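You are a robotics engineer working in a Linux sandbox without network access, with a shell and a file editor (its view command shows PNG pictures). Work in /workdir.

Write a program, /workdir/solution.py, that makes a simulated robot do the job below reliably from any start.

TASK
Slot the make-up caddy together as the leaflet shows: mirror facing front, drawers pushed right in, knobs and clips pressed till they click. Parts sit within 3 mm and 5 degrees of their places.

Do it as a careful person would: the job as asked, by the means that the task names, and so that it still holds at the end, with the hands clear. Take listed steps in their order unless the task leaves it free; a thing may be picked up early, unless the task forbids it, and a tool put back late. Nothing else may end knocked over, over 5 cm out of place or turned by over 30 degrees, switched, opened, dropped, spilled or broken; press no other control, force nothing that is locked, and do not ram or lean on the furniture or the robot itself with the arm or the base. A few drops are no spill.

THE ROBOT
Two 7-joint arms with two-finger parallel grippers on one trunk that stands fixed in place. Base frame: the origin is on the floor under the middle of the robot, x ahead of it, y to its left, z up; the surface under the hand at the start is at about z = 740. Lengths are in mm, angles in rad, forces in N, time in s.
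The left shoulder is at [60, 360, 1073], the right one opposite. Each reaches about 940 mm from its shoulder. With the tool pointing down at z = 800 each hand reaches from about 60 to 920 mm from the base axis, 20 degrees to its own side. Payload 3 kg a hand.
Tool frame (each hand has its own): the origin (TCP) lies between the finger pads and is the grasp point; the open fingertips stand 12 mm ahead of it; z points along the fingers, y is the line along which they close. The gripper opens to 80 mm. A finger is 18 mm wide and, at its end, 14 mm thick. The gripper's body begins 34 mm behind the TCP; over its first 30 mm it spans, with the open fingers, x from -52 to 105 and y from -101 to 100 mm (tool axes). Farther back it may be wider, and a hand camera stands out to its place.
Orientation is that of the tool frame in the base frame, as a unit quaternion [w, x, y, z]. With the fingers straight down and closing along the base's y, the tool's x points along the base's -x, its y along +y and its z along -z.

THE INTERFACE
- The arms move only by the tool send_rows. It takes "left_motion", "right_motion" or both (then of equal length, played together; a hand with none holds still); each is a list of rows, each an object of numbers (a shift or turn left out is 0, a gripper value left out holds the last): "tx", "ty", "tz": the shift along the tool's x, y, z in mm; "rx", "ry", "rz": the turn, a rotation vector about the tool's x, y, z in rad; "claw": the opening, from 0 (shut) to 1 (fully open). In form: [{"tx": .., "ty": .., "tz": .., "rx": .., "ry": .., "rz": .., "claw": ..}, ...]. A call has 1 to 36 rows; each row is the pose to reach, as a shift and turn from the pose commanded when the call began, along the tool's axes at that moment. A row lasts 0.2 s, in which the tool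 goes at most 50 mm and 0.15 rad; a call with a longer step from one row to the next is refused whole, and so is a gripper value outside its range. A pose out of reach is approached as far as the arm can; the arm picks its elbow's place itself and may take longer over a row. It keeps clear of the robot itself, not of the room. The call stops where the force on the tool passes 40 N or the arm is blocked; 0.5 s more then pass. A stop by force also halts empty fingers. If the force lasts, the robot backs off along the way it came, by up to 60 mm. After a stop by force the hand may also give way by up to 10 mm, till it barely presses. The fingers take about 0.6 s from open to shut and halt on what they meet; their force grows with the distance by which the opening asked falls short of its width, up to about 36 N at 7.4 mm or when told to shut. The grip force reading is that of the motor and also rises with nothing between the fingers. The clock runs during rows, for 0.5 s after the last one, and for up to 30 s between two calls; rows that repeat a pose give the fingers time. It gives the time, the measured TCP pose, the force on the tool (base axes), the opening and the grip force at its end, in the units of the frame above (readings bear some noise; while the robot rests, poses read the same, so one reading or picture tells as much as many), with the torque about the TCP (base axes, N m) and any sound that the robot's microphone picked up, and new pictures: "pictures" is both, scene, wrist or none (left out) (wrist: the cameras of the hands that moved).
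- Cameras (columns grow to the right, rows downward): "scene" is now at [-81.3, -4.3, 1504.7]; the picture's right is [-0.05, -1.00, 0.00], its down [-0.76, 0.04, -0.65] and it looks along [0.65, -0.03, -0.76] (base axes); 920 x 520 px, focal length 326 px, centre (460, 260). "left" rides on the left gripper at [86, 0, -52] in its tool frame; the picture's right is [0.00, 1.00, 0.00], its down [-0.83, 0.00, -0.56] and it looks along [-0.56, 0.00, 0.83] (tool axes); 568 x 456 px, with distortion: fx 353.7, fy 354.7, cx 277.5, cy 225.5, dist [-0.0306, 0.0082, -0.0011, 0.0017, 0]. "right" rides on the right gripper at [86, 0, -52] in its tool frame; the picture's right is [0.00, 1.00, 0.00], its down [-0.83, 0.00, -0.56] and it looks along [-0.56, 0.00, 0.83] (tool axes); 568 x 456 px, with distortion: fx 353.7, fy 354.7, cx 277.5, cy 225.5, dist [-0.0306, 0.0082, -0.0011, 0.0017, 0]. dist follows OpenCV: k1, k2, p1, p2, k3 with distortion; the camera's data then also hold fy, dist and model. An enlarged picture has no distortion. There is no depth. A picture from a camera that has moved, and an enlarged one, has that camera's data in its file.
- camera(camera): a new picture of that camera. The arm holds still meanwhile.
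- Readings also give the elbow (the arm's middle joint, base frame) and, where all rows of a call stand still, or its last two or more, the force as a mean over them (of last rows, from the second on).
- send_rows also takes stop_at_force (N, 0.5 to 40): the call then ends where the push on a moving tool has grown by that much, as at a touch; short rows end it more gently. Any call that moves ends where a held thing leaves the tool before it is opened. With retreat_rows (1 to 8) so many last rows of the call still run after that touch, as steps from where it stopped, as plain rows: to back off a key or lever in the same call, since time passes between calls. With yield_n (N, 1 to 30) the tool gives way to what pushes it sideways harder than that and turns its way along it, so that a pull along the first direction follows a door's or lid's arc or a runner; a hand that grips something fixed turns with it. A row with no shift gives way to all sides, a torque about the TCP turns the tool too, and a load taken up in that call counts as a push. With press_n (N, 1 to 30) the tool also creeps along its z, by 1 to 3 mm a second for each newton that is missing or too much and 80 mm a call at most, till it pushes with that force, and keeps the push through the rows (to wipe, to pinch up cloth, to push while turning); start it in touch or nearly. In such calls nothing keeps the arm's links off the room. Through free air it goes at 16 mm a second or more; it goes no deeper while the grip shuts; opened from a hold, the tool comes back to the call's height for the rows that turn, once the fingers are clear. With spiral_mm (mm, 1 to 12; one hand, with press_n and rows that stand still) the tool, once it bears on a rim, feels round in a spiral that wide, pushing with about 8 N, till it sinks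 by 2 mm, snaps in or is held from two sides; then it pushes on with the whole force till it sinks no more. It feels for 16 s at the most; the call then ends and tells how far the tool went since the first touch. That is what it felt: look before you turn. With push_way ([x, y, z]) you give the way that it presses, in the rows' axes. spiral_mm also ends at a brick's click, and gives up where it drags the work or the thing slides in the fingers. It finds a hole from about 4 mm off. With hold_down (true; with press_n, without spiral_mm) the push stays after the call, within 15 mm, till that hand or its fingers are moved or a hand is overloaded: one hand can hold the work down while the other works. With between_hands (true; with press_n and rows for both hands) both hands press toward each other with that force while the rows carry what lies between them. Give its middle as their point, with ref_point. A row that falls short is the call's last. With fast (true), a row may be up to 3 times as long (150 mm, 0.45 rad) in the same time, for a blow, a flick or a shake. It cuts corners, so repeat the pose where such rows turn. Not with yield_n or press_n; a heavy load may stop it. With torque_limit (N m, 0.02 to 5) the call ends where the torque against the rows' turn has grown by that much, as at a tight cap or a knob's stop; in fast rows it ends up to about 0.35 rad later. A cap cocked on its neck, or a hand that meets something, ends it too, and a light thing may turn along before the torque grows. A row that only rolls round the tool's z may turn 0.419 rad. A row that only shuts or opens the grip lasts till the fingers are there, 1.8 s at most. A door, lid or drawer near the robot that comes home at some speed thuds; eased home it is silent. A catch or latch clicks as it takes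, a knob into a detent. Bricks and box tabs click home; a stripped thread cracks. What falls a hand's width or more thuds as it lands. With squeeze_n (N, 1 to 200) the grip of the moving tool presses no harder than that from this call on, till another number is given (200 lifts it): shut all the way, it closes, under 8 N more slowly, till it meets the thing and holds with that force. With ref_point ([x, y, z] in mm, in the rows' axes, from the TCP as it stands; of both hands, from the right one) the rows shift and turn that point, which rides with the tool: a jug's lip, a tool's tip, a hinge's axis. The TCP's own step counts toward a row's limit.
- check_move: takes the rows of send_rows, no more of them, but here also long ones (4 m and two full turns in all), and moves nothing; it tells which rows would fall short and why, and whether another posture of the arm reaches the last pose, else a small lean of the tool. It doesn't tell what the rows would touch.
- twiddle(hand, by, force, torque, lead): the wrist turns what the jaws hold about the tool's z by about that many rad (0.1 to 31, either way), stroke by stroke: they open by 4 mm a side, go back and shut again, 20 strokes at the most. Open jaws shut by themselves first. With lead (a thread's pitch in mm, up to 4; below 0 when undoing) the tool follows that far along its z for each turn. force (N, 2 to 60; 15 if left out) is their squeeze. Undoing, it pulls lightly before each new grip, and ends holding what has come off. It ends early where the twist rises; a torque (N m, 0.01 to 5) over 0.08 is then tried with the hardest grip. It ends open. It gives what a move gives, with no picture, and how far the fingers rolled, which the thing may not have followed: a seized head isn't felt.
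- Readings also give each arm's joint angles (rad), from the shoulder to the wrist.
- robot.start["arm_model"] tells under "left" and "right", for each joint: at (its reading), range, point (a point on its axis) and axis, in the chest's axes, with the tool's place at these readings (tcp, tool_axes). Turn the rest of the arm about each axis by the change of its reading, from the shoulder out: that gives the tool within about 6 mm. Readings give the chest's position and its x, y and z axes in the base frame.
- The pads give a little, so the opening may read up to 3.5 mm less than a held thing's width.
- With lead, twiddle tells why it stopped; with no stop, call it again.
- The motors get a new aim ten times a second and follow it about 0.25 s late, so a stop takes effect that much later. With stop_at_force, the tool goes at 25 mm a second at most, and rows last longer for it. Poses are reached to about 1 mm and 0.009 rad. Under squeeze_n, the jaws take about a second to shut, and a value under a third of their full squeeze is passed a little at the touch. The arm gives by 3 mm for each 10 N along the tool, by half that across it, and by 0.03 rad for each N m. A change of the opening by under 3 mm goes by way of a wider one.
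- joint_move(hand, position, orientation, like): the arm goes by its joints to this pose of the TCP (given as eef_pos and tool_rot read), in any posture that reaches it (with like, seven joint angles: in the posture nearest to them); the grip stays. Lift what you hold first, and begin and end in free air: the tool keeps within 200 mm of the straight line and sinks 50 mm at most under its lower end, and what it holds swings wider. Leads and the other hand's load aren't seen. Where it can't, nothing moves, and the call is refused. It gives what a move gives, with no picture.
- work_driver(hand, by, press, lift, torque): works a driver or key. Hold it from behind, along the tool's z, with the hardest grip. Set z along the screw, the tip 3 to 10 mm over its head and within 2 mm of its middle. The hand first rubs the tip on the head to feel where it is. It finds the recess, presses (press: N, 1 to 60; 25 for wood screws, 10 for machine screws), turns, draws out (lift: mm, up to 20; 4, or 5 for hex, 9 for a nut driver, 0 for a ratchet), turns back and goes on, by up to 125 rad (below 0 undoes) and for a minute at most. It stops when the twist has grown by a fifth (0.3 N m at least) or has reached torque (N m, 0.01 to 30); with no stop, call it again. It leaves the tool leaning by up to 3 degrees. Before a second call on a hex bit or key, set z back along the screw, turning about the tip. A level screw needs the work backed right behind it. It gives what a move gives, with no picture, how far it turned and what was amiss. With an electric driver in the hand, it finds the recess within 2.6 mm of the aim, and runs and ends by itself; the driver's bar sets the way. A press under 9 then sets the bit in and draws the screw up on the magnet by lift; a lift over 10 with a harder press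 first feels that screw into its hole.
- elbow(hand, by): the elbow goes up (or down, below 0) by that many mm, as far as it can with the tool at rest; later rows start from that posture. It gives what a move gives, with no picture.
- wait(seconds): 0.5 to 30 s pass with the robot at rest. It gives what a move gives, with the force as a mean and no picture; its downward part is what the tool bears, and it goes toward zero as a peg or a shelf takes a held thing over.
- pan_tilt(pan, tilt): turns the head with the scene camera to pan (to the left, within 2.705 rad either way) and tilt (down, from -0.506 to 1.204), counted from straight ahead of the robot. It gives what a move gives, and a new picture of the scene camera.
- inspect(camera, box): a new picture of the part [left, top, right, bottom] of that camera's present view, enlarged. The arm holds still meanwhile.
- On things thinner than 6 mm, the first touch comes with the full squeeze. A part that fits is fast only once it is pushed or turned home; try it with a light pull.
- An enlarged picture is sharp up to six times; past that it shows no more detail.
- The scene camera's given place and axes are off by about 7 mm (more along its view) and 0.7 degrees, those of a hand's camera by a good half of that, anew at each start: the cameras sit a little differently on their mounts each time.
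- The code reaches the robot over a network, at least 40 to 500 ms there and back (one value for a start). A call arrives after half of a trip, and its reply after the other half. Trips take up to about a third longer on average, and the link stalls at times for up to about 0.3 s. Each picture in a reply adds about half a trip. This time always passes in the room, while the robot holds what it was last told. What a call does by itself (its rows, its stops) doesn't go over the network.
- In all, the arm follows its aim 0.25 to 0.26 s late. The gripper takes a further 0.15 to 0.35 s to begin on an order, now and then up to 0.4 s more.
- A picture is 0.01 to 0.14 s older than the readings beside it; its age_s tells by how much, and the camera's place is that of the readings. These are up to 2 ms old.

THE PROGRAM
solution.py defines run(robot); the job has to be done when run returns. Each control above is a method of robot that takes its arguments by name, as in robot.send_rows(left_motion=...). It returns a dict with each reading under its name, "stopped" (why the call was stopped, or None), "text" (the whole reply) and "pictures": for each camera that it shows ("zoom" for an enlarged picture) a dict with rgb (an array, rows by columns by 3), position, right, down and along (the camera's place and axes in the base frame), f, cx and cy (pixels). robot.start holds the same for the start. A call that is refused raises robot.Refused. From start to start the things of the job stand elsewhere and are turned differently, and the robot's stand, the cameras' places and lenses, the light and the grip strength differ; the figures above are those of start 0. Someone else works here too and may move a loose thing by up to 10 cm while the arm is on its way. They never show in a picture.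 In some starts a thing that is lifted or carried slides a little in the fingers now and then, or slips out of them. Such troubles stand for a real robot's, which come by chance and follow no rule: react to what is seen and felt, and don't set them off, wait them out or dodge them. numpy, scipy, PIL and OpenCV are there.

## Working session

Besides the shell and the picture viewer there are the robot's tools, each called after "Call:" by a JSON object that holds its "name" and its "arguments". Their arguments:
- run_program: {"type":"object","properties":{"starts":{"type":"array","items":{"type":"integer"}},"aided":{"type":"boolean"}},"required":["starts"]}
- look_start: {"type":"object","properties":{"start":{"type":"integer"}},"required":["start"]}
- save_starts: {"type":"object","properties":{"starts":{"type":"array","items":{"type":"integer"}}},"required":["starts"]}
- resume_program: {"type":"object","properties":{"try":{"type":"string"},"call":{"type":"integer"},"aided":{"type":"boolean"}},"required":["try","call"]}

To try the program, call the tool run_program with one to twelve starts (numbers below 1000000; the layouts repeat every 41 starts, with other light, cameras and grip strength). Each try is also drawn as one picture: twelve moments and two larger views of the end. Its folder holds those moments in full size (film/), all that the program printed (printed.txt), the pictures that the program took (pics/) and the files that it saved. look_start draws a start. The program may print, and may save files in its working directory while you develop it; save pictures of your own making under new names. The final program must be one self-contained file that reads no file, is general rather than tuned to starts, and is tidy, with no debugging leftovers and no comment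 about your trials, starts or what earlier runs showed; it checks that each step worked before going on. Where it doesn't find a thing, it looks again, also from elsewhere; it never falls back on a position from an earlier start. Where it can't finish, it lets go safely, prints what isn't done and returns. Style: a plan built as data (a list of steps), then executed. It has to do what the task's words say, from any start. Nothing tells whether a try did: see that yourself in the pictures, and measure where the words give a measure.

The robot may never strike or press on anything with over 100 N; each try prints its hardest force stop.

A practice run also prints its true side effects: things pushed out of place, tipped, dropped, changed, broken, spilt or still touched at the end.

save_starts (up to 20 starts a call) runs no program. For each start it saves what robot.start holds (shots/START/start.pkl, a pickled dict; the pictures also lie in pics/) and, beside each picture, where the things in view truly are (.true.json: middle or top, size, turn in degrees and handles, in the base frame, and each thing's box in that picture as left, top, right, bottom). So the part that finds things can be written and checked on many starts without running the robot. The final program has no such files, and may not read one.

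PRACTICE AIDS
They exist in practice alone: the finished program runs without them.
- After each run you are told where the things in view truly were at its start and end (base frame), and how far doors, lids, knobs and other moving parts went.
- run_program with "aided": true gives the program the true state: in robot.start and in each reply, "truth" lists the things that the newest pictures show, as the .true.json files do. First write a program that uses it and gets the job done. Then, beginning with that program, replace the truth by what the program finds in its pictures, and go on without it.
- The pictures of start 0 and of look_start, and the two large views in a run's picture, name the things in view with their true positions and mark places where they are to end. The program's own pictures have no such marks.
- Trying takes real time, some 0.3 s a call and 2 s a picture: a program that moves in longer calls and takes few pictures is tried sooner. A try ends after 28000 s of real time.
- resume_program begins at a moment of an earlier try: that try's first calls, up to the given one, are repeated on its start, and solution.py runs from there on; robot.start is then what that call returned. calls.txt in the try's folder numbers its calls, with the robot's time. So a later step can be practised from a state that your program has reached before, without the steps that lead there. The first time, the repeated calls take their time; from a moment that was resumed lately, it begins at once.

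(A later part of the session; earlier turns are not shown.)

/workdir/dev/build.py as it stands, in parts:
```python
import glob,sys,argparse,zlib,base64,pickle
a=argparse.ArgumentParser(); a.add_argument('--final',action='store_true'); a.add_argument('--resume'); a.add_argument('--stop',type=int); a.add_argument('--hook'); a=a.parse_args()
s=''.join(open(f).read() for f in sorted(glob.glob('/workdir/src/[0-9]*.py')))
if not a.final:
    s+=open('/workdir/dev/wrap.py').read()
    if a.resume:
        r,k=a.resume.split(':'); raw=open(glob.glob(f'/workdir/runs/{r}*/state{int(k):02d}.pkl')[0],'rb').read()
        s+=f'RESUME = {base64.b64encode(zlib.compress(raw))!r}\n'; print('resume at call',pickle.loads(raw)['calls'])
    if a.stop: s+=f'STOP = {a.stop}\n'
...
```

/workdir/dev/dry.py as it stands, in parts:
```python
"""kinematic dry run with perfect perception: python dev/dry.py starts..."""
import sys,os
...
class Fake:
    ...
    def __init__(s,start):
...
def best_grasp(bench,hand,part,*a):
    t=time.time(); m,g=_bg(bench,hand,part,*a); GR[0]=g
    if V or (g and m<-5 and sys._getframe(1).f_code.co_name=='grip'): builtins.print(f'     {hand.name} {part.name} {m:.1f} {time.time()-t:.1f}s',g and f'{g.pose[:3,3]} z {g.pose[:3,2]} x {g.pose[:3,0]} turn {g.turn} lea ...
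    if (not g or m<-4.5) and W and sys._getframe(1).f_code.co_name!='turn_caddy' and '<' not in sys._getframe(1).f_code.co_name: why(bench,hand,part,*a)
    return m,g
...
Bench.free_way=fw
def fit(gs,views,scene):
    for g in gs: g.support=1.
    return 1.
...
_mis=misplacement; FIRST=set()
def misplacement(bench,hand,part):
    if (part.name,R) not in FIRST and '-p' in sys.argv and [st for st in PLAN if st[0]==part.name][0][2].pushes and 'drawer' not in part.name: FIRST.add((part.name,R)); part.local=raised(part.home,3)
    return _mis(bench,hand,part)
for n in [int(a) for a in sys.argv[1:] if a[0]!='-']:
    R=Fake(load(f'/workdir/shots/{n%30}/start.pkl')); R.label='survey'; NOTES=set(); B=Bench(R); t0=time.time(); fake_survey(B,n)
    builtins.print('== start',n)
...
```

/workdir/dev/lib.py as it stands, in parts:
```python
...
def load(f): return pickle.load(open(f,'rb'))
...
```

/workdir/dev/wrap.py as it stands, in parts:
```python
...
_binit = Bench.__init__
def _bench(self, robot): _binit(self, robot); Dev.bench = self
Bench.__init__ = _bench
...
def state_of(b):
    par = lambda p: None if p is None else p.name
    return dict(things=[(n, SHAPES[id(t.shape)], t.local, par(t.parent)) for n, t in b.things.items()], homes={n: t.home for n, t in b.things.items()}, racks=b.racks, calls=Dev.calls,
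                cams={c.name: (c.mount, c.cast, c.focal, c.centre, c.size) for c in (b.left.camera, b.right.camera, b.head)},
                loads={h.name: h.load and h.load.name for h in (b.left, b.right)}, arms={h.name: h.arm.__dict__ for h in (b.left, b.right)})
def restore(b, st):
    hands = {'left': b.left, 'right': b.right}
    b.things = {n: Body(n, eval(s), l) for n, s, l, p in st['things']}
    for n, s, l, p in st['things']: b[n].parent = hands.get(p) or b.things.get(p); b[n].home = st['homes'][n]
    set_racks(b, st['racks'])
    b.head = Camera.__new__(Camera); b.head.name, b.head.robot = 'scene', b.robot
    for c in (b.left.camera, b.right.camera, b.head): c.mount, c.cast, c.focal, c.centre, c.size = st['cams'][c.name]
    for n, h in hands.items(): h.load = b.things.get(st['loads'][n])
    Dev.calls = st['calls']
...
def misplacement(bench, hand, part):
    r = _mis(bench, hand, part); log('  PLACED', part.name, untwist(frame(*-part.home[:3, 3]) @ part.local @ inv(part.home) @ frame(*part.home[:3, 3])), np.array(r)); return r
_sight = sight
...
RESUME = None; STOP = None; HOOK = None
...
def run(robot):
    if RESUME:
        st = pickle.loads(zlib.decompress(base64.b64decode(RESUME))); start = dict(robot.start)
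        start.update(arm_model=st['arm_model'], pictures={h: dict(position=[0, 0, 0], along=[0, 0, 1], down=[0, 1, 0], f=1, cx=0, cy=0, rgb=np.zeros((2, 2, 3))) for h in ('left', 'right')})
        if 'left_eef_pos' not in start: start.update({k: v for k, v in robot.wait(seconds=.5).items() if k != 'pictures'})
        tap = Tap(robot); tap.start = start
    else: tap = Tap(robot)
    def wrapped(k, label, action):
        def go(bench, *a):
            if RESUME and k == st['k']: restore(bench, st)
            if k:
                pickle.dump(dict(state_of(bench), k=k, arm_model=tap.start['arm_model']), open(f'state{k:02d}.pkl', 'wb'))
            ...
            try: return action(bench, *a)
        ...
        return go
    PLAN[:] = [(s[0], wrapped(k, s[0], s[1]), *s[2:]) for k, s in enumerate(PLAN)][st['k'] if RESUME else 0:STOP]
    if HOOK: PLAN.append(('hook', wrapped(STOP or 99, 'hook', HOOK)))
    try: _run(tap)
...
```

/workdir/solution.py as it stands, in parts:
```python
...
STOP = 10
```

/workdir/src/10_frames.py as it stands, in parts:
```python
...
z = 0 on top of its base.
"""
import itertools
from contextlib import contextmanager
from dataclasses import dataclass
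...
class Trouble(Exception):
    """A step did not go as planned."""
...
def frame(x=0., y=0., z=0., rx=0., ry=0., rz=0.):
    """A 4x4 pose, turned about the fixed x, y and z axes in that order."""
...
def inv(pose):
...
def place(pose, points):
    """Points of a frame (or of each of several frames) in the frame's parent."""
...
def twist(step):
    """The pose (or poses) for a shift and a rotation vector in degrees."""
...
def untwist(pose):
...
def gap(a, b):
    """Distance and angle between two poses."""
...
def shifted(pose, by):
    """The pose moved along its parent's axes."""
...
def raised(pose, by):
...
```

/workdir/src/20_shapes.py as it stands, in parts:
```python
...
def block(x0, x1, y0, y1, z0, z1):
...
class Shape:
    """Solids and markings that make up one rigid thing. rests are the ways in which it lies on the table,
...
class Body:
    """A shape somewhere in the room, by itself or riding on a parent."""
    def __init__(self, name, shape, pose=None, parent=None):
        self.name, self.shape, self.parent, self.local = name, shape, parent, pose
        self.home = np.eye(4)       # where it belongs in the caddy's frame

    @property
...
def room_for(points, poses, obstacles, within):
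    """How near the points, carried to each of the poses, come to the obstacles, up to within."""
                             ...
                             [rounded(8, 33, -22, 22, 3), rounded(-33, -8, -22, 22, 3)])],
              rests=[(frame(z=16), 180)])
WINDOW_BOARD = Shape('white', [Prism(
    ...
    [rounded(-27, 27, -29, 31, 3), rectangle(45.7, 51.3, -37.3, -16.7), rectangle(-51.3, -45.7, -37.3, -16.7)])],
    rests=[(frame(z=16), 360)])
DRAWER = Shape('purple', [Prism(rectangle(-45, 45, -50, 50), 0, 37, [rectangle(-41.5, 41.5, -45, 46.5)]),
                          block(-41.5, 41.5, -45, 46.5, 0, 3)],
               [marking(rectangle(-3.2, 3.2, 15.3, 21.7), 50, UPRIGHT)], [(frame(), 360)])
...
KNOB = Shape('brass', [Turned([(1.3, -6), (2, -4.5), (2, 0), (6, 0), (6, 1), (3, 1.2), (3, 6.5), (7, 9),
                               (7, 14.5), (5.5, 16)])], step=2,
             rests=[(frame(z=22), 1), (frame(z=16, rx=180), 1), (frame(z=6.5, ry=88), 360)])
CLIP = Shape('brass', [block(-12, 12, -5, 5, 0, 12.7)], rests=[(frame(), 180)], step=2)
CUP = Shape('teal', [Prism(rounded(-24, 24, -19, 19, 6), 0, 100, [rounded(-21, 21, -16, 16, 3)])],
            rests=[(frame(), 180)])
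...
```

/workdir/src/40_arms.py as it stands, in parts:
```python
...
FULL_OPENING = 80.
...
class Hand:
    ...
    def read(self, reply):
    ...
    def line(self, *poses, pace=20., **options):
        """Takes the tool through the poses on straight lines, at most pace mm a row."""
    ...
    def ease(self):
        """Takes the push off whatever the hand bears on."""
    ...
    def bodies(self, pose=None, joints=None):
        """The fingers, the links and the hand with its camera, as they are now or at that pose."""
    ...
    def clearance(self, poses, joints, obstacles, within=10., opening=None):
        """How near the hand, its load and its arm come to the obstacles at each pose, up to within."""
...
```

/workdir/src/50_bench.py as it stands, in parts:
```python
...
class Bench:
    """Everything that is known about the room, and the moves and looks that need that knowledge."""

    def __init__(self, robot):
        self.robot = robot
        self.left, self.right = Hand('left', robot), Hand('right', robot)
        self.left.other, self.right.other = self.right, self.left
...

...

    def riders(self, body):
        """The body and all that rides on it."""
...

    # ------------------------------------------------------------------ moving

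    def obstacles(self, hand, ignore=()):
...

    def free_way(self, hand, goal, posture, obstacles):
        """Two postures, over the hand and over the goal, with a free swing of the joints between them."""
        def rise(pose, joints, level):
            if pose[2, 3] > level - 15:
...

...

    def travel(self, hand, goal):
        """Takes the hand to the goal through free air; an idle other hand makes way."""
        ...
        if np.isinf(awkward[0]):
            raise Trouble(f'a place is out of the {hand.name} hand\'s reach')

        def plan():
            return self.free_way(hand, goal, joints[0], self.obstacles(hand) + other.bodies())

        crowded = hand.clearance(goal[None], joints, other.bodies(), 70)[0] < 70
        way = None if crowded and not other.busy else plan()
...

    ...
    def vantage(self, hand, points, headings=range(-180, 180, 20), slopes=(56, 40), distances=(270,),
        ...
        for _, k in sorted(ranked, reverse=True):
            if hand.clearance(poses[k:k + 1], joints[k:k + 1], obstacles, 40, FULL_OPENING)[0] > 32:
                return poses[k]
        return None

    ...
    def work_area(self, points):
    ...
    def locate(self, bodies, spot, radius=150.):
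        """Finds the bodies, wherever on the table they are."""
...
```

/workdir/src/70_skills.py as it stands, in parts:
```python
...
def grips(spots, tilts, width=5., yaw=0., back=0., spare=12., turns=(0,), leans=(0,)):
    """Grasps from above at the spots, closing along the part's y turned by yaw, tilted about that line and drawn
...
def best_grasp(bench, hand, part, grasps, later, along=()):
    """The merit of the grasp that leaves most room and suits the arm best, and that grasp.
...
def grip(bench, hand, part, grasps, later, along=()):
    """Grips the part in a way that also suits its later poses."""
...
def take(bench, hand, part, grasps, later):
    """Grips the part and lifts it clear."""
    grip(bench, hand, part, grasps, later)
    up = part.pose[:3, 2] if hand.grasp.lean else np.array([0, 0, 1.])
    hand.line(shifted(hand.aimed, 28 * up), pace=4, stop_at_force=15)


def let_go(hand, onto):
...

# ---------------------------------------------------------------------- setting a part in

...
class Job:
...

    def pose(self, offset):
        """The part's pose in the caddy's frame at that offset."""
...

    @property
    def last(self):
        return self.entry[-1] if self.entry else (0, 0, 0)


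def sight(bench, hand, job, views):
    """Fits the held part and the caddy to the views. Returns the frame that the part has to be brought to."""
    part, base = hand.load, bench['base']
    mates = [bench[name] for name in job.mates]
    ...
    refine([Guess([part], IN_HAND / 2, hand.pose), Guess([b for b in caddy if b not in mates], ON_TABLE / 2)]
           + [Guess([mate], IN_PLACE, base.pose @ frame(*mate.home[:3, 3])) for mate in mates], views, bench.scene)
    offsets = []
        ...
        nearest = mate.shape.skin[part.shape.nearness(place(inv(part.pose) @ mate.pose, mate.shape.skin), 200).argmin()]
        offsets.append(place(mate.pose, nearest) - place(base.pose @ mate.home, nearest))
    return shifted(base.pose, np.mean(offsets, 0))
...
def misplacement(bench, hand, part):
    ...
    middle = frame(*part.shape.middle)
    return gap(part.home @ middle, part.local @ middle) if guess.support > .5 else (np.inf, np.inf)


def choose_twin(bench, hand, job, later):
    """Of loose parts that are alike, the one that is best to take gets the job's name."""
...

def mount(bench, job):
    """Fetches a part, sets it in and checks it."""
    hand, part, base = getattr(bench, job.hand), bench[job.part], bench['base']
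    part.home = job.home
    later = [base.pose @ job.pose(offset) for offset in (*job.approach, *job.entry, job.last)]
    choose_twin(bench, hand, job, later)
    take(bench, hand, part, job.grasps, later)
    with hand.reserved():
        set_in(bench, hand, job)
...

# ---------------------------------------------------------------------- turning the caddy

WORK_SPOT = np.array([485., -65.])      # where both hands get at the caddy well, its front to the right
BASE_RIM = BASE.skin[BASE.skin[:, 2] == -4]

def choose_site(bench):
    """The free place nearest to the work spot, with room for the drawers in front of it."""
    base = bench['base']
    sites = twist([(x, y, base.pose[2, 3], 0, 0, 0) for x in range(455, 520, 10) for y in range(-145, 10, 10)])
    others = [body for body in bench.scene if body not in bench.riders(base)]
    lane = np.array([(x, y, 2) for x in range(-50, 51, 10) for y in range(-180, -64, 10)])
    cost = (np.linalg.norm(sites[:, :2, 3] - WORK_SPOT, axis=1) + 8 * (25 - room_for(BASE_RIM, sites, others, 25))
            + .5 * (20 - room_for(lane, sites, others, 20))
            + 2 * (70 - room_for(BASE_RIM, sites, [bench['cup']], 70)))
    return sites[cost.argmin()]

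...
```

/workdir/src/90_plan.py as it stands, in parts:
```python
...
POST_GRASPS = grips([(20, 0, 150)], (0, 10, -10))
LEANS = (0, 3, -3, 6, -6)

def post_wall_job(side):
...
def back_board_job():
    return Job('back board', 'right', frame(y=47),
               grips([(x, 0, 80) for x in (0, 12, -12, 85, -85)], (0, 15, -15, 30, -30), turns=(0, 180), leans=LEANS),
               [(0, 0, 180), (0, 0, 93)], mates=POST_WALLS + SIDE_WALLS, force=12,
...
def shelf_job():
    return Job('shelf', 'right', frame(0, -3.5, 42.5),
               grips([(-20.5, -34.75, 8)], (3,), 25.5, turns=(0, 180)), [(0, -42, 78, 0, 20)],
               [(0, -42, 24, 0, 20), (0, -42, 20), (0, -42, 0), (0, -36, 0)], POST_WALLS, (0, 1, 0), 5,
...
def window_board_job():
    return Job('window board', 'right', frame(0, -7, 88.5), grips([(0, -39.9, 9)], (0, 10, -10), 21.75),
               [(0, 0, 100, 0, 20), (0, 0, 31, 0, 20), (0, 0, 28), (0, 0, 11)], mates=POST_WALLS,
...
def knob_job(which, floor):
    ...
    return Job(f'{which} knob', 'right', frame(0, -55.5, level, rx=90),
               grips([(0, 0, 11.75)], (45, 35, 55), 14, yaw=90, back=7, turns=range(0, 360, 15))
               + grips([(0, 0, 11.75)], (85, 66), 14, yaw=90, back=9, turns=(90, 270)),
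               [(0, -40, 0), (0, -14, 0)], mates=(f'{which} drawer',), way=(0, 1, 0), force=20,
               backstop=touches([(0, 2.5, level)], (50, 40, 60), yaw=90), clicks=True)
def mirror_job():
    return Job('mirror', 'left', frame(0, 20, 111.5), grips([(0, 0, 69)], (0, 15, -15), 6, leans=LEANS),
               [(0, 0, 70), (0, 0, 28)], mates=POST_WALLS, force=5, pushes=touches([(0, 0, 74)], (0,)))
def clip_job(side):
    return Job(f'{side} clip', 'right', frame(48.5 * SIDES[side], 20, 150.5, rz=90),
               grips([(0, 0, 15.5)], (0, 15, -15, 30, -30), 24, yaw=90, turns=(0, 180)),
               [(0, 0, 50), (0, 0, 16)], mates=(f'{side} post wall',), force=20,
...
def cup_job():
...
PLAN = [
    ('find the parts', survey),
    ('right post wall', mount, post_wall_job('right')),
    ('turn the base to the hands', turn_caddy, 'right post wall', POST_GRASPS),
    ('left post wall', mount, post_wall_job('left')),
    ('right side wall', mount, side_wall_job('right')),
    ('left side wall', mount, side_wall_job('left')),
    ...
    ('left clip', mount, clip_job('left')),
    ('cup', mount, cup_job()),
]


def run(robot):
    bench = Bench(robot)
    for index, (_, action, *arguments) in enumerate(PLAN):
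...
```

View /workdir/runs/016_start0/film.png

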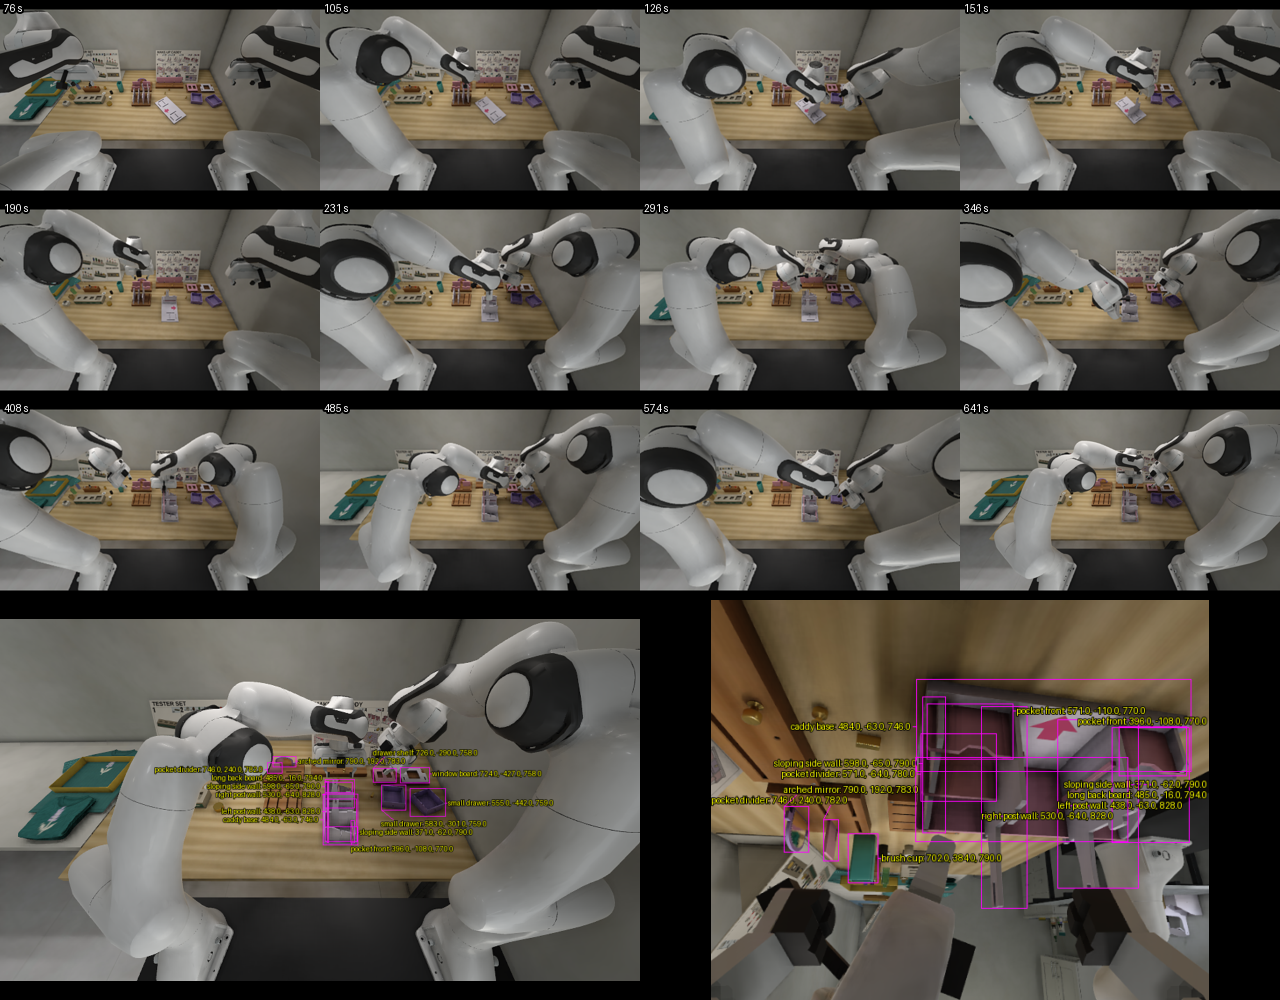

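```bash
cd /workdir; awk '/== step 6/,/== step 8/' runs/016_start0/log.txt | cut -c1-210
```

```text
== step 6 back board calls 168 clock 346 real 436
  grasp 4.0s -2.9 right back board [85.  0. 80.] z [-0.26  0.   -0.97] x [-0.97  0.    0.26] turn 0 lean 6
#169 359.1 r joint n1 [0 0 0]   -> [ 778.4 -178.1  892.3] F [-0.3  1.5 -0.6] T [0.03 0.   0.  ] w 80.0  
#170 360.6 r send_ n1 [0 0 0] 0.625  -> [ 778.4 -178.3  892.3] F [ 0.6  0.4 -0.2] T [-0.02 -0.03 -0.03] w 50.1  
  f022 0.4s | back rack [-0.57  0.07  0.47  0.01 -0.07 -0.03] sup 0.93 n 254
  f023 0.1s | back board [ 0.2   1.14 -0.19  0.94  0.26  0.1 ] sup 0.98 n 110
#172 363.5 r send_ n1 [0 0 0] 0.4  -> [ 778.4 -178.3  892.3] F [0.7 0.3 0.5] T [-0.01 -0.01  0.02] w 31.9  
#173 365.1 r send_ n4 [-0.6 -1.1 48. ]   -> [ 782.6 -166.   846.6] F [ 0.4 -0.2 -0.3] T [ 0.01 -0.01 -0.03] w 31.9  
#174 367.2 r send_ n7 [ 0. -0. 22.]  {'stop_at_force': 8} -> [ 785.6 -160.4  826.2] F [ 0.3 -0.9  0.5] T [0.01 0.03 0.02] w 31.9  
#175 368.8 r send_ n1 [0 0 0] 0.0  -> [ 786.4 -160.1  826.7] F [2.6 0.  0.4] T [ 0.04  0.23 -0.05] w 4.7  
#176 370.4 r send_ n9 [  7.2   0.1 -27.1]  {'stop_at_force': 15} -> [ 786.3 -160.1  826.9] F [ 3.2  0.4 -0.3] T [0.   0.21 0.  ] w 4.7 STOP stopped in row 4 (right hand): the force on the tool changed by as muc
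#177 373.4 l joint n1 [0 0 0]   -> [ 339.8  390.4 1140.1] F [-0.5 -0.1 -0.3] T [-0.02 -0.01  0.02] w 79.6  
#178 376.9 r send_ n12 [  55.4   23.4 -199.2]   -> [ 783.7 -159.  1035.5] F [ 0.5  0.  -1.5] T [-0.04  0.02 -0.02] w 4.8  
#179 379.4 r joint n1 [0 0 0]   -> [ 572.2  -16.4 1035.2] F [ 0.1  0.9 -0.7] T [-0.01 -0.04  0.  ] w 4.8  
#180 380.8 r send_ n3 [-6.2 -0.  22.7]   -> [ 571.1  -16.3 1012. ] F [ 0.  -0.9 -0.3] T [ 0.03 -0.03  0.02] w 4.8  
#181 384.9 l joint n1 [0 0 0]   -> [530.9 236.5 988.7] F [ 0.3  0.9 -0.2] T [-0.01  0.01  0.01] w 79.6  
  f024 1.5s | back board [ 0.03 -0.4   1.13 -0.38 -5.95 -0.09] sup 0.96 n 499 | base [-0.67 -0.85 -0.6  -0.04 -0.03 -0.25] sup 0.87 n 2243
  sight: mates off [-0.48  0.08  0.3 ] in hand [-0.08 -0.43  1.37 -0.39 -5.98 -0.09]
#184 393.1 r send_ n22 [-21.6  -0.4  83.2]  {'stop_at_force': 6} -> [571.2 -16.2 925.5] F [ 0.2 -0.8 -1. ] T [-0.04 -0.05  0.02] w 4.8  
  f025 1.2s | back board [ 0.35  0.11 -0.14  0.68 -0.07  0.33] sup 0.97 n 501 | base [ 0.16  0.08  0.7  -0.02 -0.07  0.08] sup 0.90 n 2079
  sight: mates off [-0.41 -0.21  0.31] in hand [ 0.32 -0.31  1.14  0.3  -6.05  0.23]
#187 396.9 r send_ n2 [ 0.  -0.2 -0.5]   -> [571.1 -16.3 926. ] F [-0.4  0.  -0.8] T [-0.02 -0.08  0.03] w 4.8  
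#188 398.1 r send_ n2 [-0.1 -0.3 -0. ]   -> [571.1 -16.3 926. ] F [-0.5  0.2 -0.7] T [ 0.   -0.05 -0.02] w 4.8  
#189 399.2 r send_ n2 [-0.1 -0.3 -0. ]   -> [571.5 -17.2 926.2] F [ 1.  -0.2  0.6] T [ 0.02 -0.03 -0.03] w 4.8  
#190 400.3 r send_ n2 [0.1 0.1 0.2]   -> [571.4 -17.2 926.1] F [-0.4  0.7 -1.2] T [ 0.01 -0.08 -0.02] w 4.8  
#191 408.3 r send_ n36 [-24.9  -0.3  64.4]  {'stop_at_force': 12} -> [571.8 -16.6 856.6] F [0.4 0.3 0.5] T [ 0.02 -0.09  0.02] w 4.8  
#192 412.0 r send_ n15 [-9.9 -0.1 25.8]  {'stop_at_force': 12} -> [571.3 -17.1 832.8] F [-2.9  0.6  8.3] T [-0.01  0.04 -0.06] w 4.8  
#193 413.4 r send_ n3 [ 1.  -0.1 -3.3]   -> [571.4 -17.4 832.9] F [-0.1  1.   3. ] T [ 0.04 -0.03 -0.09] w 4.8  
#194 414.8 r send_ n1 [0 0 0] 0.4  -> [571.4 -17.9 832.2] F [ 0.   0.2 -0.5] T [-0.02  0.01  0.02] w 31.7  
#195 416.7 r send_ n6 [ -0.   0. -25.]   -> [580.8 -17.2 856.9] F [0.2 0.3 0.4] T [ 0.   -0.03  0.02] w 31.7  
#196 418.2 r send_ n4 [  0.   0. -45.]   -> [597.9 -18.3 899.6] F [ 0.6 -0.6  0.3] T [ 0.    0.01 -0.02] w 31.7  
#197 420.0 r send_ n1 [0 0 0] 1.0  -> [597.9 -18.2 899.5] F [ 0.1 -0.7  0.7] T [ 0.04 -0.01 -0.01] w 80.1  
  f026 2.5s | base [ 0.5  -0.28 -0.05 -0.05  0.01 -0.02] sup 0.91 n 1981
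  f027 0.7s | back board [-0.32  0.17  0.04 -0.02 -0.09  0.07] sup 0.95 n 528 | base [ 0.01 -0.25  0.05  0.02 -0.    0.04] sup 0.93 n 1475
  PLACED back board [-0.22 -0.05  0.15  0.12 -0.14  0.06] [0.38 0.2 ]
== step 7 right pocket front calls 199 clock 420 real 554
  grasp 0.1s -3.3 left right pocket front [10.5  0.  48. ] z [ 0.  0. -1.] x [-1.  0. -0.] turn 0 lean 0
#200 428.3 r joint n1 [0 0 0]   -> [ 339.4 -389.9 1139.5] F [1.  0.2 0.1] T [-0.02  0.    0.01] w 80.1  
#201 430.4 l joint n1 [0 0 0]   -> [701.  133.8 871.2] F [ 0.8  0.7 -0.5] T [ 0.01  0.   -0.02] w 79.6  
#202 431.8 l send_ n1 [0 0 0] 0.625  -> [700.8 133.8 871.2] F [-0.8  0.2 -0.5] T [ 0.01 -0.01  0.01] w 49.7  
  f028 3.2s | pocket rack [-0.56  0.22  0.24  0.01 -0.02  0.24] sup 0.99 n 301
  f029 0.1s | right pocket front [ 0.19 -0.02 -0.08  0.02 -0.07 -0.08] sup 0.97 n 75
#204 437.9 l send_ n1 [0 0 0] 0.2125  -> [700.8 133.8 871.2] F [-0.4  0.6  0. ] T [-0.01  0.05  0.01] w 16.5  
#205 439.5 l send_ n4 [-0.1 -0.4 47.9]   -> [700.7 133.3 823.4] F [ 0.  -0.4 -0.5] T [ 0.02 -0.02  0.  ] w 16.5  
#206 441.6 l send_ n7 [-0. -0. 22.]  {'stop_at_force': 8} -> [701.3 133.2 801.6] F [-0.4 -0.8 -0.5] T [0.   0.01 0.  ] w 16.5  
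#207 443.0 l send_ n1 [0 0 0] 0.0  -> [701.4 133.3 801.4] F [-0.3  0.4 -0.1] T [ 0.    0.   -0.03] w 4.5  
#208 445.6 l send_ n9 [ -0.   0. -28.]  {'stop_at_force': 15} -> [700.2 132.9 829.1] F [1.1 0.4 0.4] T [0.01 0.04 0.01] w 4.5  
#209 447.9 l send_ n7 [  -0.8   -0.5 -115.4]   -> [699.4 133.2 944.8] F [-0.2 -0.4 -0.5] T [ 0.   -0.01  0.02] w 4.5  
#210 451.4 l joint n1 [0 0 0]   -> [ 586.5 -111.1  945.7] F [ 1.2  0.4 -0.6] T [ 0.   -0.02  0.  ] w 4.5  
#211 452.8 l send_ n3 [-0.1  0.  35.3]   -> [ 585.9 -109.8  909.6] F [ 0.  -0.8 -0.6] T [ 0.02 -0.01  0.02] w 4.5  
#212 457.1 r joint n1 [0 0 0]   -> [ 606.3 -274.1  911.5] F [0.7 0.1 0.5] T [-0.02  0.    0.  ] w 80.1  
  f030 2.9s | right pocket front [ 0.04 -0.11 -0.35  0.02 -0.03  0.18] sup 0.96 n 210 | base [-0.5   0.72 -0.14  0.11 -0.02  0.08] sup 0.89 n 2082
  sight: mates off [ 0.05 -0.03  0.17] in hand [ 0.05 -0.1  -0.38  0.02 -0.04  0.19]
#215 465.2 l send_ n14 [ 0.5  0.7 55.4]  {'stop_at_force': 6} -> [ 585.9 -110.2  854.3] F [0.  0.  0.6] T [0.04 0.   0.  ] w 4.5  
  f031 2.0s | right pocket front [ 0.12  0.02  0.   -0.28  0.07 -0.1 ] sup 0.94 n 211 | base [-0.03 -0.25  0.12  0.02 -0.01  0.02] sup 0.87 n 1904
  sight: mates off [ 0.04 -0.11  0.15] in hand [ 0.22 -0.1  -0.4  -0.3   0.01  0.09]
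#218 470.0 l send_ n2 [-0.1 -0.3 -0.1]   -> [ 585.9 -110.1  854.4] F [ 0.2 -0.1  0.2] T [ 0.    0.02 -0.02] w 4.5  
#219 471.2 l send_ n2 [-0.2 -0.1  0. ]   -> [ 586.  -110.1  854.4] F [-0.2  0.1 -0.9] T [-0.01 -0.01  0.01] w 4.5  
#220 472.3 l send_ n2 [-0.1 -0.1  0. ]   -> [ 586.8 -109.9  853.9] F [0.1 0.2 0.5] T [ 0.05 -0.02 -0.01] w 4.5  
#221 473.5 l send_ n2 [ 0.3 -0.2 -0.2]   -> [ 585.8 -110.   854.3] F [-0.2 -0.6  0.4] T [0.02 0.   0.02] w 4.5  
#222 474.8 l send_ n3 [ 2.5 -0.1 -0. ]  {'stop_at_force': 8.0} -> [ 583.8 -111.   854.2] F [-0.3 -0.7  0. ] T [-0.03 -0.03  0.01] w 4.5  
#223 481.0 l send_ n27 [ 0.3  0.3 50.5]  {'stop_at_force': 8.0} -> [ 583.  -110.4  806.4] F [-0.7  0.9  1.9] T [ 0.05  0.02 -0.03] w 4.5  
#224 484.7 l send_ n15 [ -2.8  -0.1 -50.5]   -> [ 586.3 -110.7  854.8] F [ 0.1  1.  -0.2] T [-0.02 -0.01  0.05] w 4.5  
  f032 1.5s | right pocket front [-0.05 -0.06  0.25 -0.1   0.08  0.06] sup 0.93 n 212 | base [ 0.07 -0.36  0.19 -0.02  0.02 -0.37] sup 0.88 n 1897
  sight: mates off [-0.15 -0.15  0.2 ] in hand [ 0.18 -0.18 -0.16 -0.42  0.09  0.16]
#227 489.2 l send_ n2 [ 0.1 -1.1 -0.5]   -> [ 586.3 -111.8  854.5] F [-0.1 -1.  -0.4] T [-0.01 -0.01  0.  ] w 4.5  
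#228 490.4 l send_ n2 [ 0.2  0.3 -0.2]   -> [ 586.3 -110.5  855.5] F [-0.8  0.9  0.2] T [ 0.   -0.05  0.01] w 4.5  
#229 491.6 l send_ n2 [ 0.2 -0.3  0.3]   -> [ 585.1 -111.7  854.3] F [-0.4  0.5  0.3] T [ 0.   -0.01 -0.01] w 4.5  
#230 492.7 l send_ n2 [-0.4  0.3 -0.3]   -> [ 586.3 -111.6  855.4] F [-0.2  0.9  0. ] T [0.02 0.02 0.01] w 4.5  
#231 494.1 l send_ n3 [2.9 0.2 0.2]  {'stop_at_force': 8.0} -> [ 583.6 -111.1  854.3] F [ 0.6 -0.4 -0.5] T [-0.01  0.01  0.  ] w 4.5  
#232 500.3 l send_ n27 [ 0.4  0.4 50.5]  {'stop_at_force': 8.0} -> [ 582.5 -110.6  804.8] F [ 0.  -0.7  0. ] T [-0.01 -0.03  0.03] w 4.5  
#233 501.4 l send_ n2 [ 0.3  0.5 -0.4]   -> [ 581.9 -110.   804.8] F [-1.   0.2  0.3] T [ 0.05 -0.03 -0.02] w 4.5  
#234 502.8 l send_ n1 [0 0 0] 0.2125  -> [ 581.9 -110.1  804.8] F [-0.6 -0.3 -0.1] T [-0.04  0.    0.02] w 17.6  
#235 504.8 l send_ n6 [  0.  -0. -25.]   -> [ 581.8 -110.4  830.1] F [ 0.5 -0.3 -0.1] T [-0.01  0.03 -0.03] w 17.6  
#236 506.4 l send_ n4 [  0.   0. -45.]   -> [ 582.6 -110.8  874.9] F [ 0.5  0.4 -0.7] T [0.   0.   0.01] w 17.6  
#237 508.3 l send_ n1 [0 0 0] 1.0  -> [ 582.6 -110.9  874.7] F [0.  0.  0.7] T [ 0.03  0.02 -0.01] w 80.0  
  f033 1.2s | base [-1.44  0.57 -0.18  0.01 -0.03  0.23] sup 0.83 n 2118
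  f034 0.6s | right pocket front [ 0.88 -0.89 -4.89  0.37 -0.07  0.3 ] sup 0.90 n 177 | base [-0.03  0.02 -0.01  0.   -0.   -0.01] sup 0.86 n 1985
  PLACED right pocket front [-0.15  0.31  0.23  0.56  0.04  0.21] [0.3 0.6]
== step 8 left pocket front calls 239 clock 508 real 709
```

```bash
cd /workdir; cp -r src /tmp/src_bak1; python - <<'E'
import re
def sub(f,a,b,n=1):
    s=open(f).read(); assert s.count(a)>=1,(f,a); s=s.replace(a,b) if n==0 else s.replace(a,b,n); open(f,'w').write(s)
sub('src/10_frames.py','import itertools\n','import copy\nimport itertools\n')
sub('src/20_shapes.py',"        self.home = np.eye(4)       # where it belongs in the caddy's frame\n",'')
sub('src/20_shapes.py',"rests=[(frame(z=16), 180)])","rests=[(frame(z=16), 180), (frame(), 180)])")
sub('src/20_shapes.py',"rests=[(frame(z=16), 360)])","rests=[(frame(z=16), 360), (frame(), 360)])")
sub('src/50_bench.py',"""    def __init__(self, robot):
        self.robot = robot
""","""    def __init__(self, robot, jobs):
        self.robot, self.jobs = robot, {job.part: job for job in jobs}
""")
sub('src/50_bench.py',"""    # ------------------------------------------------------------------ moving
""","""    def imagined(self, poses):
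        \"\"\"The bench as it would be with the named things at these poses; None takes a thing away.\"\"\"
        other = copy.copy(self)
        other.things = {**self.things, **{name: Body(name, self[name].shape, pose) for name, pose in poses.items()}}
        return other

    # ------------------------------------------------------------------ moving
""")
sub('src/50_bench.py',"""            if hand.clearance(poses[k:k + 1], joints[k:k + 1], obstacles, 40, FULL_OPENING)[0] > 32:
                return poses[k]""","""            if hand.clearance(poses[k:k + 1], joints[k:k + 1], obstacles, 40, FULL_OPENING)[0] > 32 and (
                    not hand.other.busy or self.free_way(hand, poses[k], joints[k])):
                return poses[k]""")
sub('src/50_bench.py',"def free_way(self, hand, goal, posture, obstacles):","def free_way(self, hand, goal, posture):")
sub('src/50_bench.py',"""        def rise(pose, joints, level):""","""        obstacles = self.obstacles(hand) + hand.other.bodies()

        def rise(pose, joints, level):""")
sub('src/50_bench.py',"""        def plan():
            return self.free_way(hand, goal, joints[0], self.obstacles(hand) + other.bodies())

""","")
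sub('src/50_bench.py',"plan()","self.free_way(hand, goal, joints[0])",0)
sub('src/50_bench.py',"out of the {hand.name} hand\\'s reach')\n\n","out of the {hand.name} hand\\'s reach')\n")
s=open('src/70_skills.py').read()
i=s.index('# ---------------------------------------------------------------------- setting a part in'); j=s.index('# ---------------------------------------------------------------------- turning the caddy')
take,setin,turn=s[:i].rstrip('\n')+'\n','\n\n'+s[i:j].rstrip('\n')+'\n','\n\n'+s[j:]
import os; os.remove('src/70_skills.py')
open('src/70_take.py','w').write(take); open('src/75_turn.py','w').write(turn); open('src/80_set.py','w').write(setin)

sub('src/70_take.py',"""    hand.line(shifted(hand.aimed, 28 * up), pace=4, stop_at_force=15)
""","""    if not hand.line(shifted(hand.aimed, 28 * up), pace=4, stop_at_force=12):
        hand.ease()
        let_go(hand, holder)
        raise Trouble(f'the {part.name} is stuck')
""")
sub('src/70_take.py',"""    grip(bench, hand, part, grasps, later)
""","""    holder = part.parent
    grip(bench, hand, part, grasps, later)
""")
sub('src/80_set.py',"""    @property
    def last(self):
        return self.entry[-1] if self.entry else (0, 0, 0)
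""","""    @property
    def last(self):
        return self.entry[-1] if self.entry else (0, 0, 0)

    def path(self, caddy):
        \"\"\"The part's poses on its way into the caddy.\"\"\"
        return [caddy @ self.pose(offset) for offset in (*self.approach, *self.entry, self.last)]
""")
sub('src/80_set.py',"frame(*mate.home[:3, 3])","frame(*bench.jobs[mate.name].home[:3, 3])")
sub('src/80_set.py',"place(base.pose @ mate.home, nearest)","place(base.pose @ bench.jobs[mate.name].home, nearest)")
sub('src/80_set.py',"gap(part.home @ middle,","gap(bench.jobs[part.name].home @ middle,")
sub('src/80_set.py',"< 2.5\n","< 3\n")
s=open('src/80_set.py').read()
i=s.index('def choose_twin'); j=s.index('def mount')
s=s[:i]+s[j:]
s=s.replace("""    part.home = job.home
    later = [base.pose @ job.pose(offset) for offset in (*job.approach, *job.entry, job.last)]
    choose_twin(bench, hand, job, later)
    take(bench, hand, part, job.grasps, later)
""","""    make_room(bench, job)
    take(bench, hand, part, job.grasps, job.path(base.pose))
""")
open('src/80_set.py','w').write(s)

open('src/77_room.py','w').write('''

# ---------------------------------------------------------------------- making room

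KNOB_GRASPS = (grips([(0, 0, 11.75)], (45, 35, 55), 14, yaw=90, back=7, turns=range(0, 360, 15))
               + grips([(0, 0, 11.75)], (66, 85), 14, yaw=90, back=9, turns=(90, 270)))
CLIP_GRASPS = grips([(0, 0, 15.5)], (0, 15, -15, 30, -30), 24, yaw=90, turns=(0, 180))
LANE = Shape(None, [block(-90, 90, -230, -64, -12, 50)], step=0)       # where the drawers are lined up

# How a loose thing is gripped just to move it, and how it is put down.
HANDLING = {
    KNOB: (KNOB_GRASPS + grips([(0, 0, 4.4)], (135,), 14, yaw=90, back=3.5, turns=range(0, 360, 15)),
           frame(z=10.2, rx=102) @ frame(z=-11.75)),
    CLIP: (CLIP_GRASPS + grips([(0, 0, 15.5)], (0, 15, -15, 30, -30), 10), frame(rz=90)),
    CUP: (grips([(0, 0, 96)], (0, 20, -20), 38) + grips([(0, 0, 96)], (0, 20, -20), 48, yaw=90), frame(rz=90)),
    DRAWER: (grips([(43.25, 0, 31), (-43.25, 0, 31)], (0, 20, -20), 3.5, yaw=90)
             + grips([(0, 48.25, 31)], (0, 20, -20), 3.5), frame())}


def merit(bench, job, part=None):
    """How well the job's part, or a twin of it, can be taken and set in as things stand."""
    part, path = part or bench[job.part], job.path(bench['base'].pose)
    loose = [body for body in bench.scene if body.shape in HANDLING and not body.parent and body.name != part.name]
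    if part.shape is DRAWER and room_for(part.shape.skin, np.array(path[:2]), loose, 5).min() < 4:
        return -np.inf
    return best_grasp(bench, getattr(bench, job.hand), part, job.grasps, path)[0]


def finished(bench, site):
    """The bench as it will be with the boards and drawers in the caddy at the site."""
    future = bench.imagined({'base': site})
    future.things.update({name: Body(name, bench[name].shape, job.home, future['base'])
                          for name, job in bench.jobs.items() if bench[name].shape not in (KNOB, CLIP, CUP)})
    return future


def free_spots(bench, hand, thing, site):
    """Places on the table that suit the hand and have room all round, the best first."""
    others = [body for body in {*bench.scene, *finished(bench, site).scene} if body.name != thing.name]
    others.append(Body('lane', LANE, site))
    spots = twist([(x, hand.side * y, bench.racks[2, 3], 0, 0, 0) for x in range(320, 700, 20) for y in range(60, 440, 20)])
    spots = spots[bench.work_area(spots[:, :3, 3] - [60, 0, 0]) & bench.work_area(spots[:, :3, 3] + [0, hand.side * 90, 0])]
    room = np.minimum(room_for(np.array([[0, 0, 8.]]), spots, others, 200) - thing.shape.size / 2 + 65,
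                      room_for(np.array([[0, 0, 80.]]), spots, others, 200))
    cost = np.linalg.norm(spots[:, :2, 3] - [400, hand.side * 330], axis=1) + 8 * np.maximum(115 - room, 0)
    for _ in range(4):
        spot = spots[cost.argmin()]
        yield spot
        cost[np.linalg.norm(spots[:, :3, 3] - spot[:3, 3], axis=1) < 50] = np.inf


def set_aside(bench, thing, site):
    """Puts a loose thing where it is out of the way and good to take. Tells whether there was a way to."""
    job, (grasps, rest) = bench.jobs[thing.name], HANDLING[thing.shape]
    taker = getattr(bench, job.hand)
    for hand, spot, turn in itertools.product((taker, taker.other), free_spots(bench, taker, thing, site), (0, -90)):
        goal = spot @ frame(rz=turn) @ rest
        if best_grasp(bench, hand, thing, grasps, [raised(goal, 40), goal])[1]:
            take(bench, hand, thing, grasps, [raised(goal, 40), goal])
            put_down(bench, hand, goal)
            bench.locate([thing], goal[:3, 3], 80)
            return True
    return False


def put_down(bench, hand, goal):
    tool = goal @ inv(hand.load.local)
    bench.travel(hand, raised(tool, 40))
    hand.line(raised(tool, 15))
    hand.line(tool, pace=2, stop_at_force=4)
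    let_go(hand, None)


def clear_site(bench, turned):
    """Sets aside what lies on the caddy's site, or could not be taken from beside the finished caddy."""
    site = bench['base'].pose if turned else choose_site(bench, movable=HANDLING)
    for thing in [body for body in bench.scene if body.shape in HANDLING and not body.parent]:
        near = room_for(BASE_RIM, site[None], [thing], 80)[0] < (75 if thing.shape is CUP else 20)
        if near or thing.shape in (KNOB, CLIP) and merit(finished(bench, site), bench.jobs[thing.name]) < -7:
            set_aside(bench, thing, site)


def make_room(bench, job):
    """Sees to it that the job's part can be taken. Of loose parts that are alike, the best gets the job's name."""
    part = bench[job.part]
    for _ in range(4):
        loose = sorted((body for body in bench.scene if body.shape in HANDLING and not body.parent),
                       key=lambda body: np.linalg.norm(body.middle - part.middle))
        twins = [body for body in loose if body.shape is part.shape] if part in loose else [part]
        merits = [merit(bench, job, twin) for twin in twins]
        if np.isfinite(max(merits)):
            best = twins[np.argmax(merits)]
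            part.local, best.local = best.local, part.local
            return
        in_the_way = (body for body in loose if body is part or np.isfinite(merit(bench.imagined({body.name: None}), job)))
        if not any(set_aside(bench, body, bench['base'].pose) for body in in_the_way):
            break
    raise Trouble(f'there is no room to grip the {part.name}')
''')
sub('src/75_turn.py','def choose_site(bench):','def choose_site(bench, movable=()):')
sub('src/75_turn.py',"""    others = [body for body in bench.scene if body not in bench.riders(base)]
    lane = np.array([(x, y, 2) for x in range(-50, 51, 10) for y in range(-180, -64, 10)])
    cost = (np.linalg.norm(sites[:, :2, 3] - WORK_SPOT, axis=1) + 8 * (25 - room_for(BASE_RIM, sites, others, 25))
            + .5 * (20 - room_for(lane, sites, others, 20))
            + 2 * (70 - room_for(BASE_RIM, sites, [bench['cup']], 70)))
    return sites[cost.argmin()]""","""    others = [body for body in bench.scene if body not in bench.riders(base) and body.shape not in movable]
    cost = np.linalg.norm(sites[:, :2, 3] - WORK_SPOT, axis=1) + 8 * (25 - room_for(BASE_RIM, sites, others, 25))
    return sites[cost.argmin()]""")
sub('src/75_turn.py','The free place nearest to the work spot, with room for the drawers in front of it.','The place nearest to the work spot that is free of all but the movable shapes.')
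sub('src/90_plan.py',"LEANS = (0, 3, -3, 6, -6)","LEANS = (0, 2.5, -2.5)")
sub('src/90_plan.py',"""               grips([(0, 0, 11.75)], (45, 35, 55), 14, yaw=90, back=7, turns=range(0, 360, 15))
               + grips([(0, 0, 11.75)], (85, 66), 14, yaw=90, back=9, turns=(90, 270)),
""","""               KNOB_GRASPS,
""")
sub('src/90_plan.py',"grips([(0, 0, 15.5)], (0, 15, -15, 30, -30), 24, yaw=90, turns=(0, 180)),","CLIP_GRASPS,")
sub('src/90_plan.py',"for x in (0, 12, -12, 85, -85)], (0, 15, -15, 30, -30), turns=(0, 180), leans=LEANS)","for x in (0, 12, -12, 70, -70)], (0, 15, -15, 30, -30, 45, -45), turns=(0, 180), leans=LEANS)")
sub('src/90_plan.py',"grips([(0, 0, 69)], (0, 15, -15), 6, leans=LEANS)","grips([(0, 0, 69)], (0, 15, -15, 30, -30, 45, -45), 6, leans=LEANS)")
sub('src/90_plan.py',"grips([(-20.5, -34.75, 8)]","grips([(-20.5, -34.75, z) for z in (8, 13.5)]")
sub('src/90_plan.py',"grips([(0, -39.9, 9)]","grips([(0, -39.9, z) for z in (9, 13.5)]")
sub('src/90_plan.py',"""    ('turn the base to the hands', turn_caddy, 'right post wall', POST_GRASPS),
    ('left post wall', mount, post_wall_job('left')),
""","""    ('clear the site', clear_site, False),
    ('turn the base to the hands', turn_caddy, 'right post wall', POST_GRASPS),
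    ('left post wall', mount, post_wall_job('left')),
    ('clear round the caddy', clear_site, True),
""")
sub('src/90_plan.py',"bench = Bench(robot)","bench = Bench(robot, JOBS)")
sub('src/90_plan.py',"""cup_job()),
]
""","""cup_job()),
]
JOBS = [step[2] for step in PLAN if step[1] is mount]
""")
# dev
sub('dev/wrap.py',"def _bench(self, robot): _binit(self, robot)","def _bench(self, robot, jobs): _binit(self, robot, jobs)")
sub('dev/wrap.py'," homes={n: t.home for n, t in b.things.items()},","")
sub('dev/wrap.py',"; b[n].home = st['homes'][n]","")
sub('dev/wrap.py',"untwist(frame(*-part.home[:3, 3]) @ part.local @ inv(part.home) @ frame(*part.home[:3, 3]))","untwist(frame(*-H[:3, 3]) @ part.local @ inv(H) @ frame(*H[:3, 3]))")
sub('dev/wrap.py',"    r = _mis(bench, hand, part);","    H = bench.jobs[part.name].home; r = _mis(bench, hand, part);")
sub('dev/wrap.py',"[st['k'] if RESUME else 0:STOP]","[FIRST if RESUME else 0:STOP]")
sub('dev/wrap.py',"if RESUME and k == st['k']: restore(bench, st)","if RESUME and k == FIRST and not bench.things: restore(bench, st)")
sub('dev/build.py',"print('resume at call'","s+=f'FIRST = {a.first or int(k)}\\n'; print('resume at call'")
sub('dev/build.py',"a.add_argument('--hook');","a.add_argument('--hook'); a.add_argument('--first',type=int);")
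sub('dev/dry.py',"B=Bench(R)","B=Bench(R,JOBS)")
sub('dev/dry.py',"raised(part.home,3)","raised(bench.jobs[part.name].home,3)")
sub('dev/dry.py',"def fit(gs,views,scene):","""def fake_locate(self,bodies,spot,radius=0):
    for b in bodies:
        if b.shape is KNOB: z=b.pose[:3,2]; b.pose=frame(*b.pose[:2,3],740,rz=np.degrees(np.arctan2(z[1],z[0])))@frame(z=6.5,ry=88)
Bench.locate=fake_locate
_sa=set_aside
def set_aside(bench,thing,site):
    a=thing.middle; t=time.time(); r=_sa(bench,thing,site); builtins.print('     aside',R.label,':',thing.name,a,'->',thing.middle,r,f'{time.time()-t:.0f}s'); return r
def fit(gs,views,scene):""")
sub('dev/dry.py',"if (not g or m<-4.5) and W and sys._getframe(1).f_code.co_name!='turn_caddy' and '<' not in sys._getframe(1).f_code.co_name","if (not g or m<-6.5) and W and (sys._getframe(1).f_code.co_name=='grip' or sys._getframe(3).f_code.co_name=='make_room' or sys._getframe(1).f_code.co_name=='reach_for')")
E
(python dev/dry.py 0 2 4 > /tmp/d0.txt 2>&1 &  python dev/dry.py 1 3 5 > /tmp/d1.txt 2>&1; wait); cut -c1-230 /tmp/d0.txt /tmp/d1.txt
```

```text
Traceback (most recent call last):
  File "/workdir/dev/dry.py", line 109, in <module>
    R=Fake(load(f'/workdir/shots/{n%30}/start.pkl')); R.label='survey'; NOTES=set(); B=Bench(R,JOBS); t0=time.time(); fake_survey(B,n)
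                                                                                                                      ~~~~~~~~~~~^^^^^
  File "/workdir/dev/dry.py", line 83, in fake_survey
    for h in(bench.left,bench.right): h.line(raised(h.pose,max(1070-h.pose[2,3],1))); bench.park(h)
                                                                                      ~~~~~~~~~~^^^
  File "/workdir/src/50_bench.py", line 94, in park
    self.travel(hand, self.parking(hand))
    ~~~~~~~~~~~^^^^^^^^^^^^^^^^^^^^^^^^^^
  File "/workdir/src/50_bench.py", line 71, in travel
    way = None if crowded and not other.busy else self.free_way(hand, goal, joints[0])
                                                  ~~~~~~~~~~~~~^^^^^^^^^^^^^^^^^^^^^^^
TypeError: fw() missing 1 required positional argument: 'obstacles'
Traceback (most recent call last):
  File "/workdir/dev/dry.py", line 109, in <module>
    R=Fake(load(f'/workdir/shots/{n%30}/start.pkl')); R.label='survey'; NOTES=set(); B=Bench(R,JOBS); t0=time.time(); fake_survey(B,n)
                                                                                                                      ~~~~~~~~~~~^^^^^
  File "/workdir/dev/dry.py", line 83, in fake_survey
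    for h in(bench.left,bench.right): h.line(raised(h.pose,max(1070-h.pose[2,3],1))); bench.park(h)
                                                                                      ~~~~~~~~~~^^^
  File "/workdir/src/50_bench.py", line 94, in park
    self.travel(hand, self.parking(hand))
    ~~~~~~~~~~~^^^^^^^^^^^^^^^^^^^^^^^^^^
  File "/workdir/src/50_bench.py", line 71, in travel
    way = None if crowded and not other.busy else self.free_way(hand, goal, joints[0])
                                                  ~~~~~~~~~~~~~^^^^^^^^^^^^^^^^^^^^^^^
TypeError: fw() missing 1 required positional argument: 'obstacles'
```

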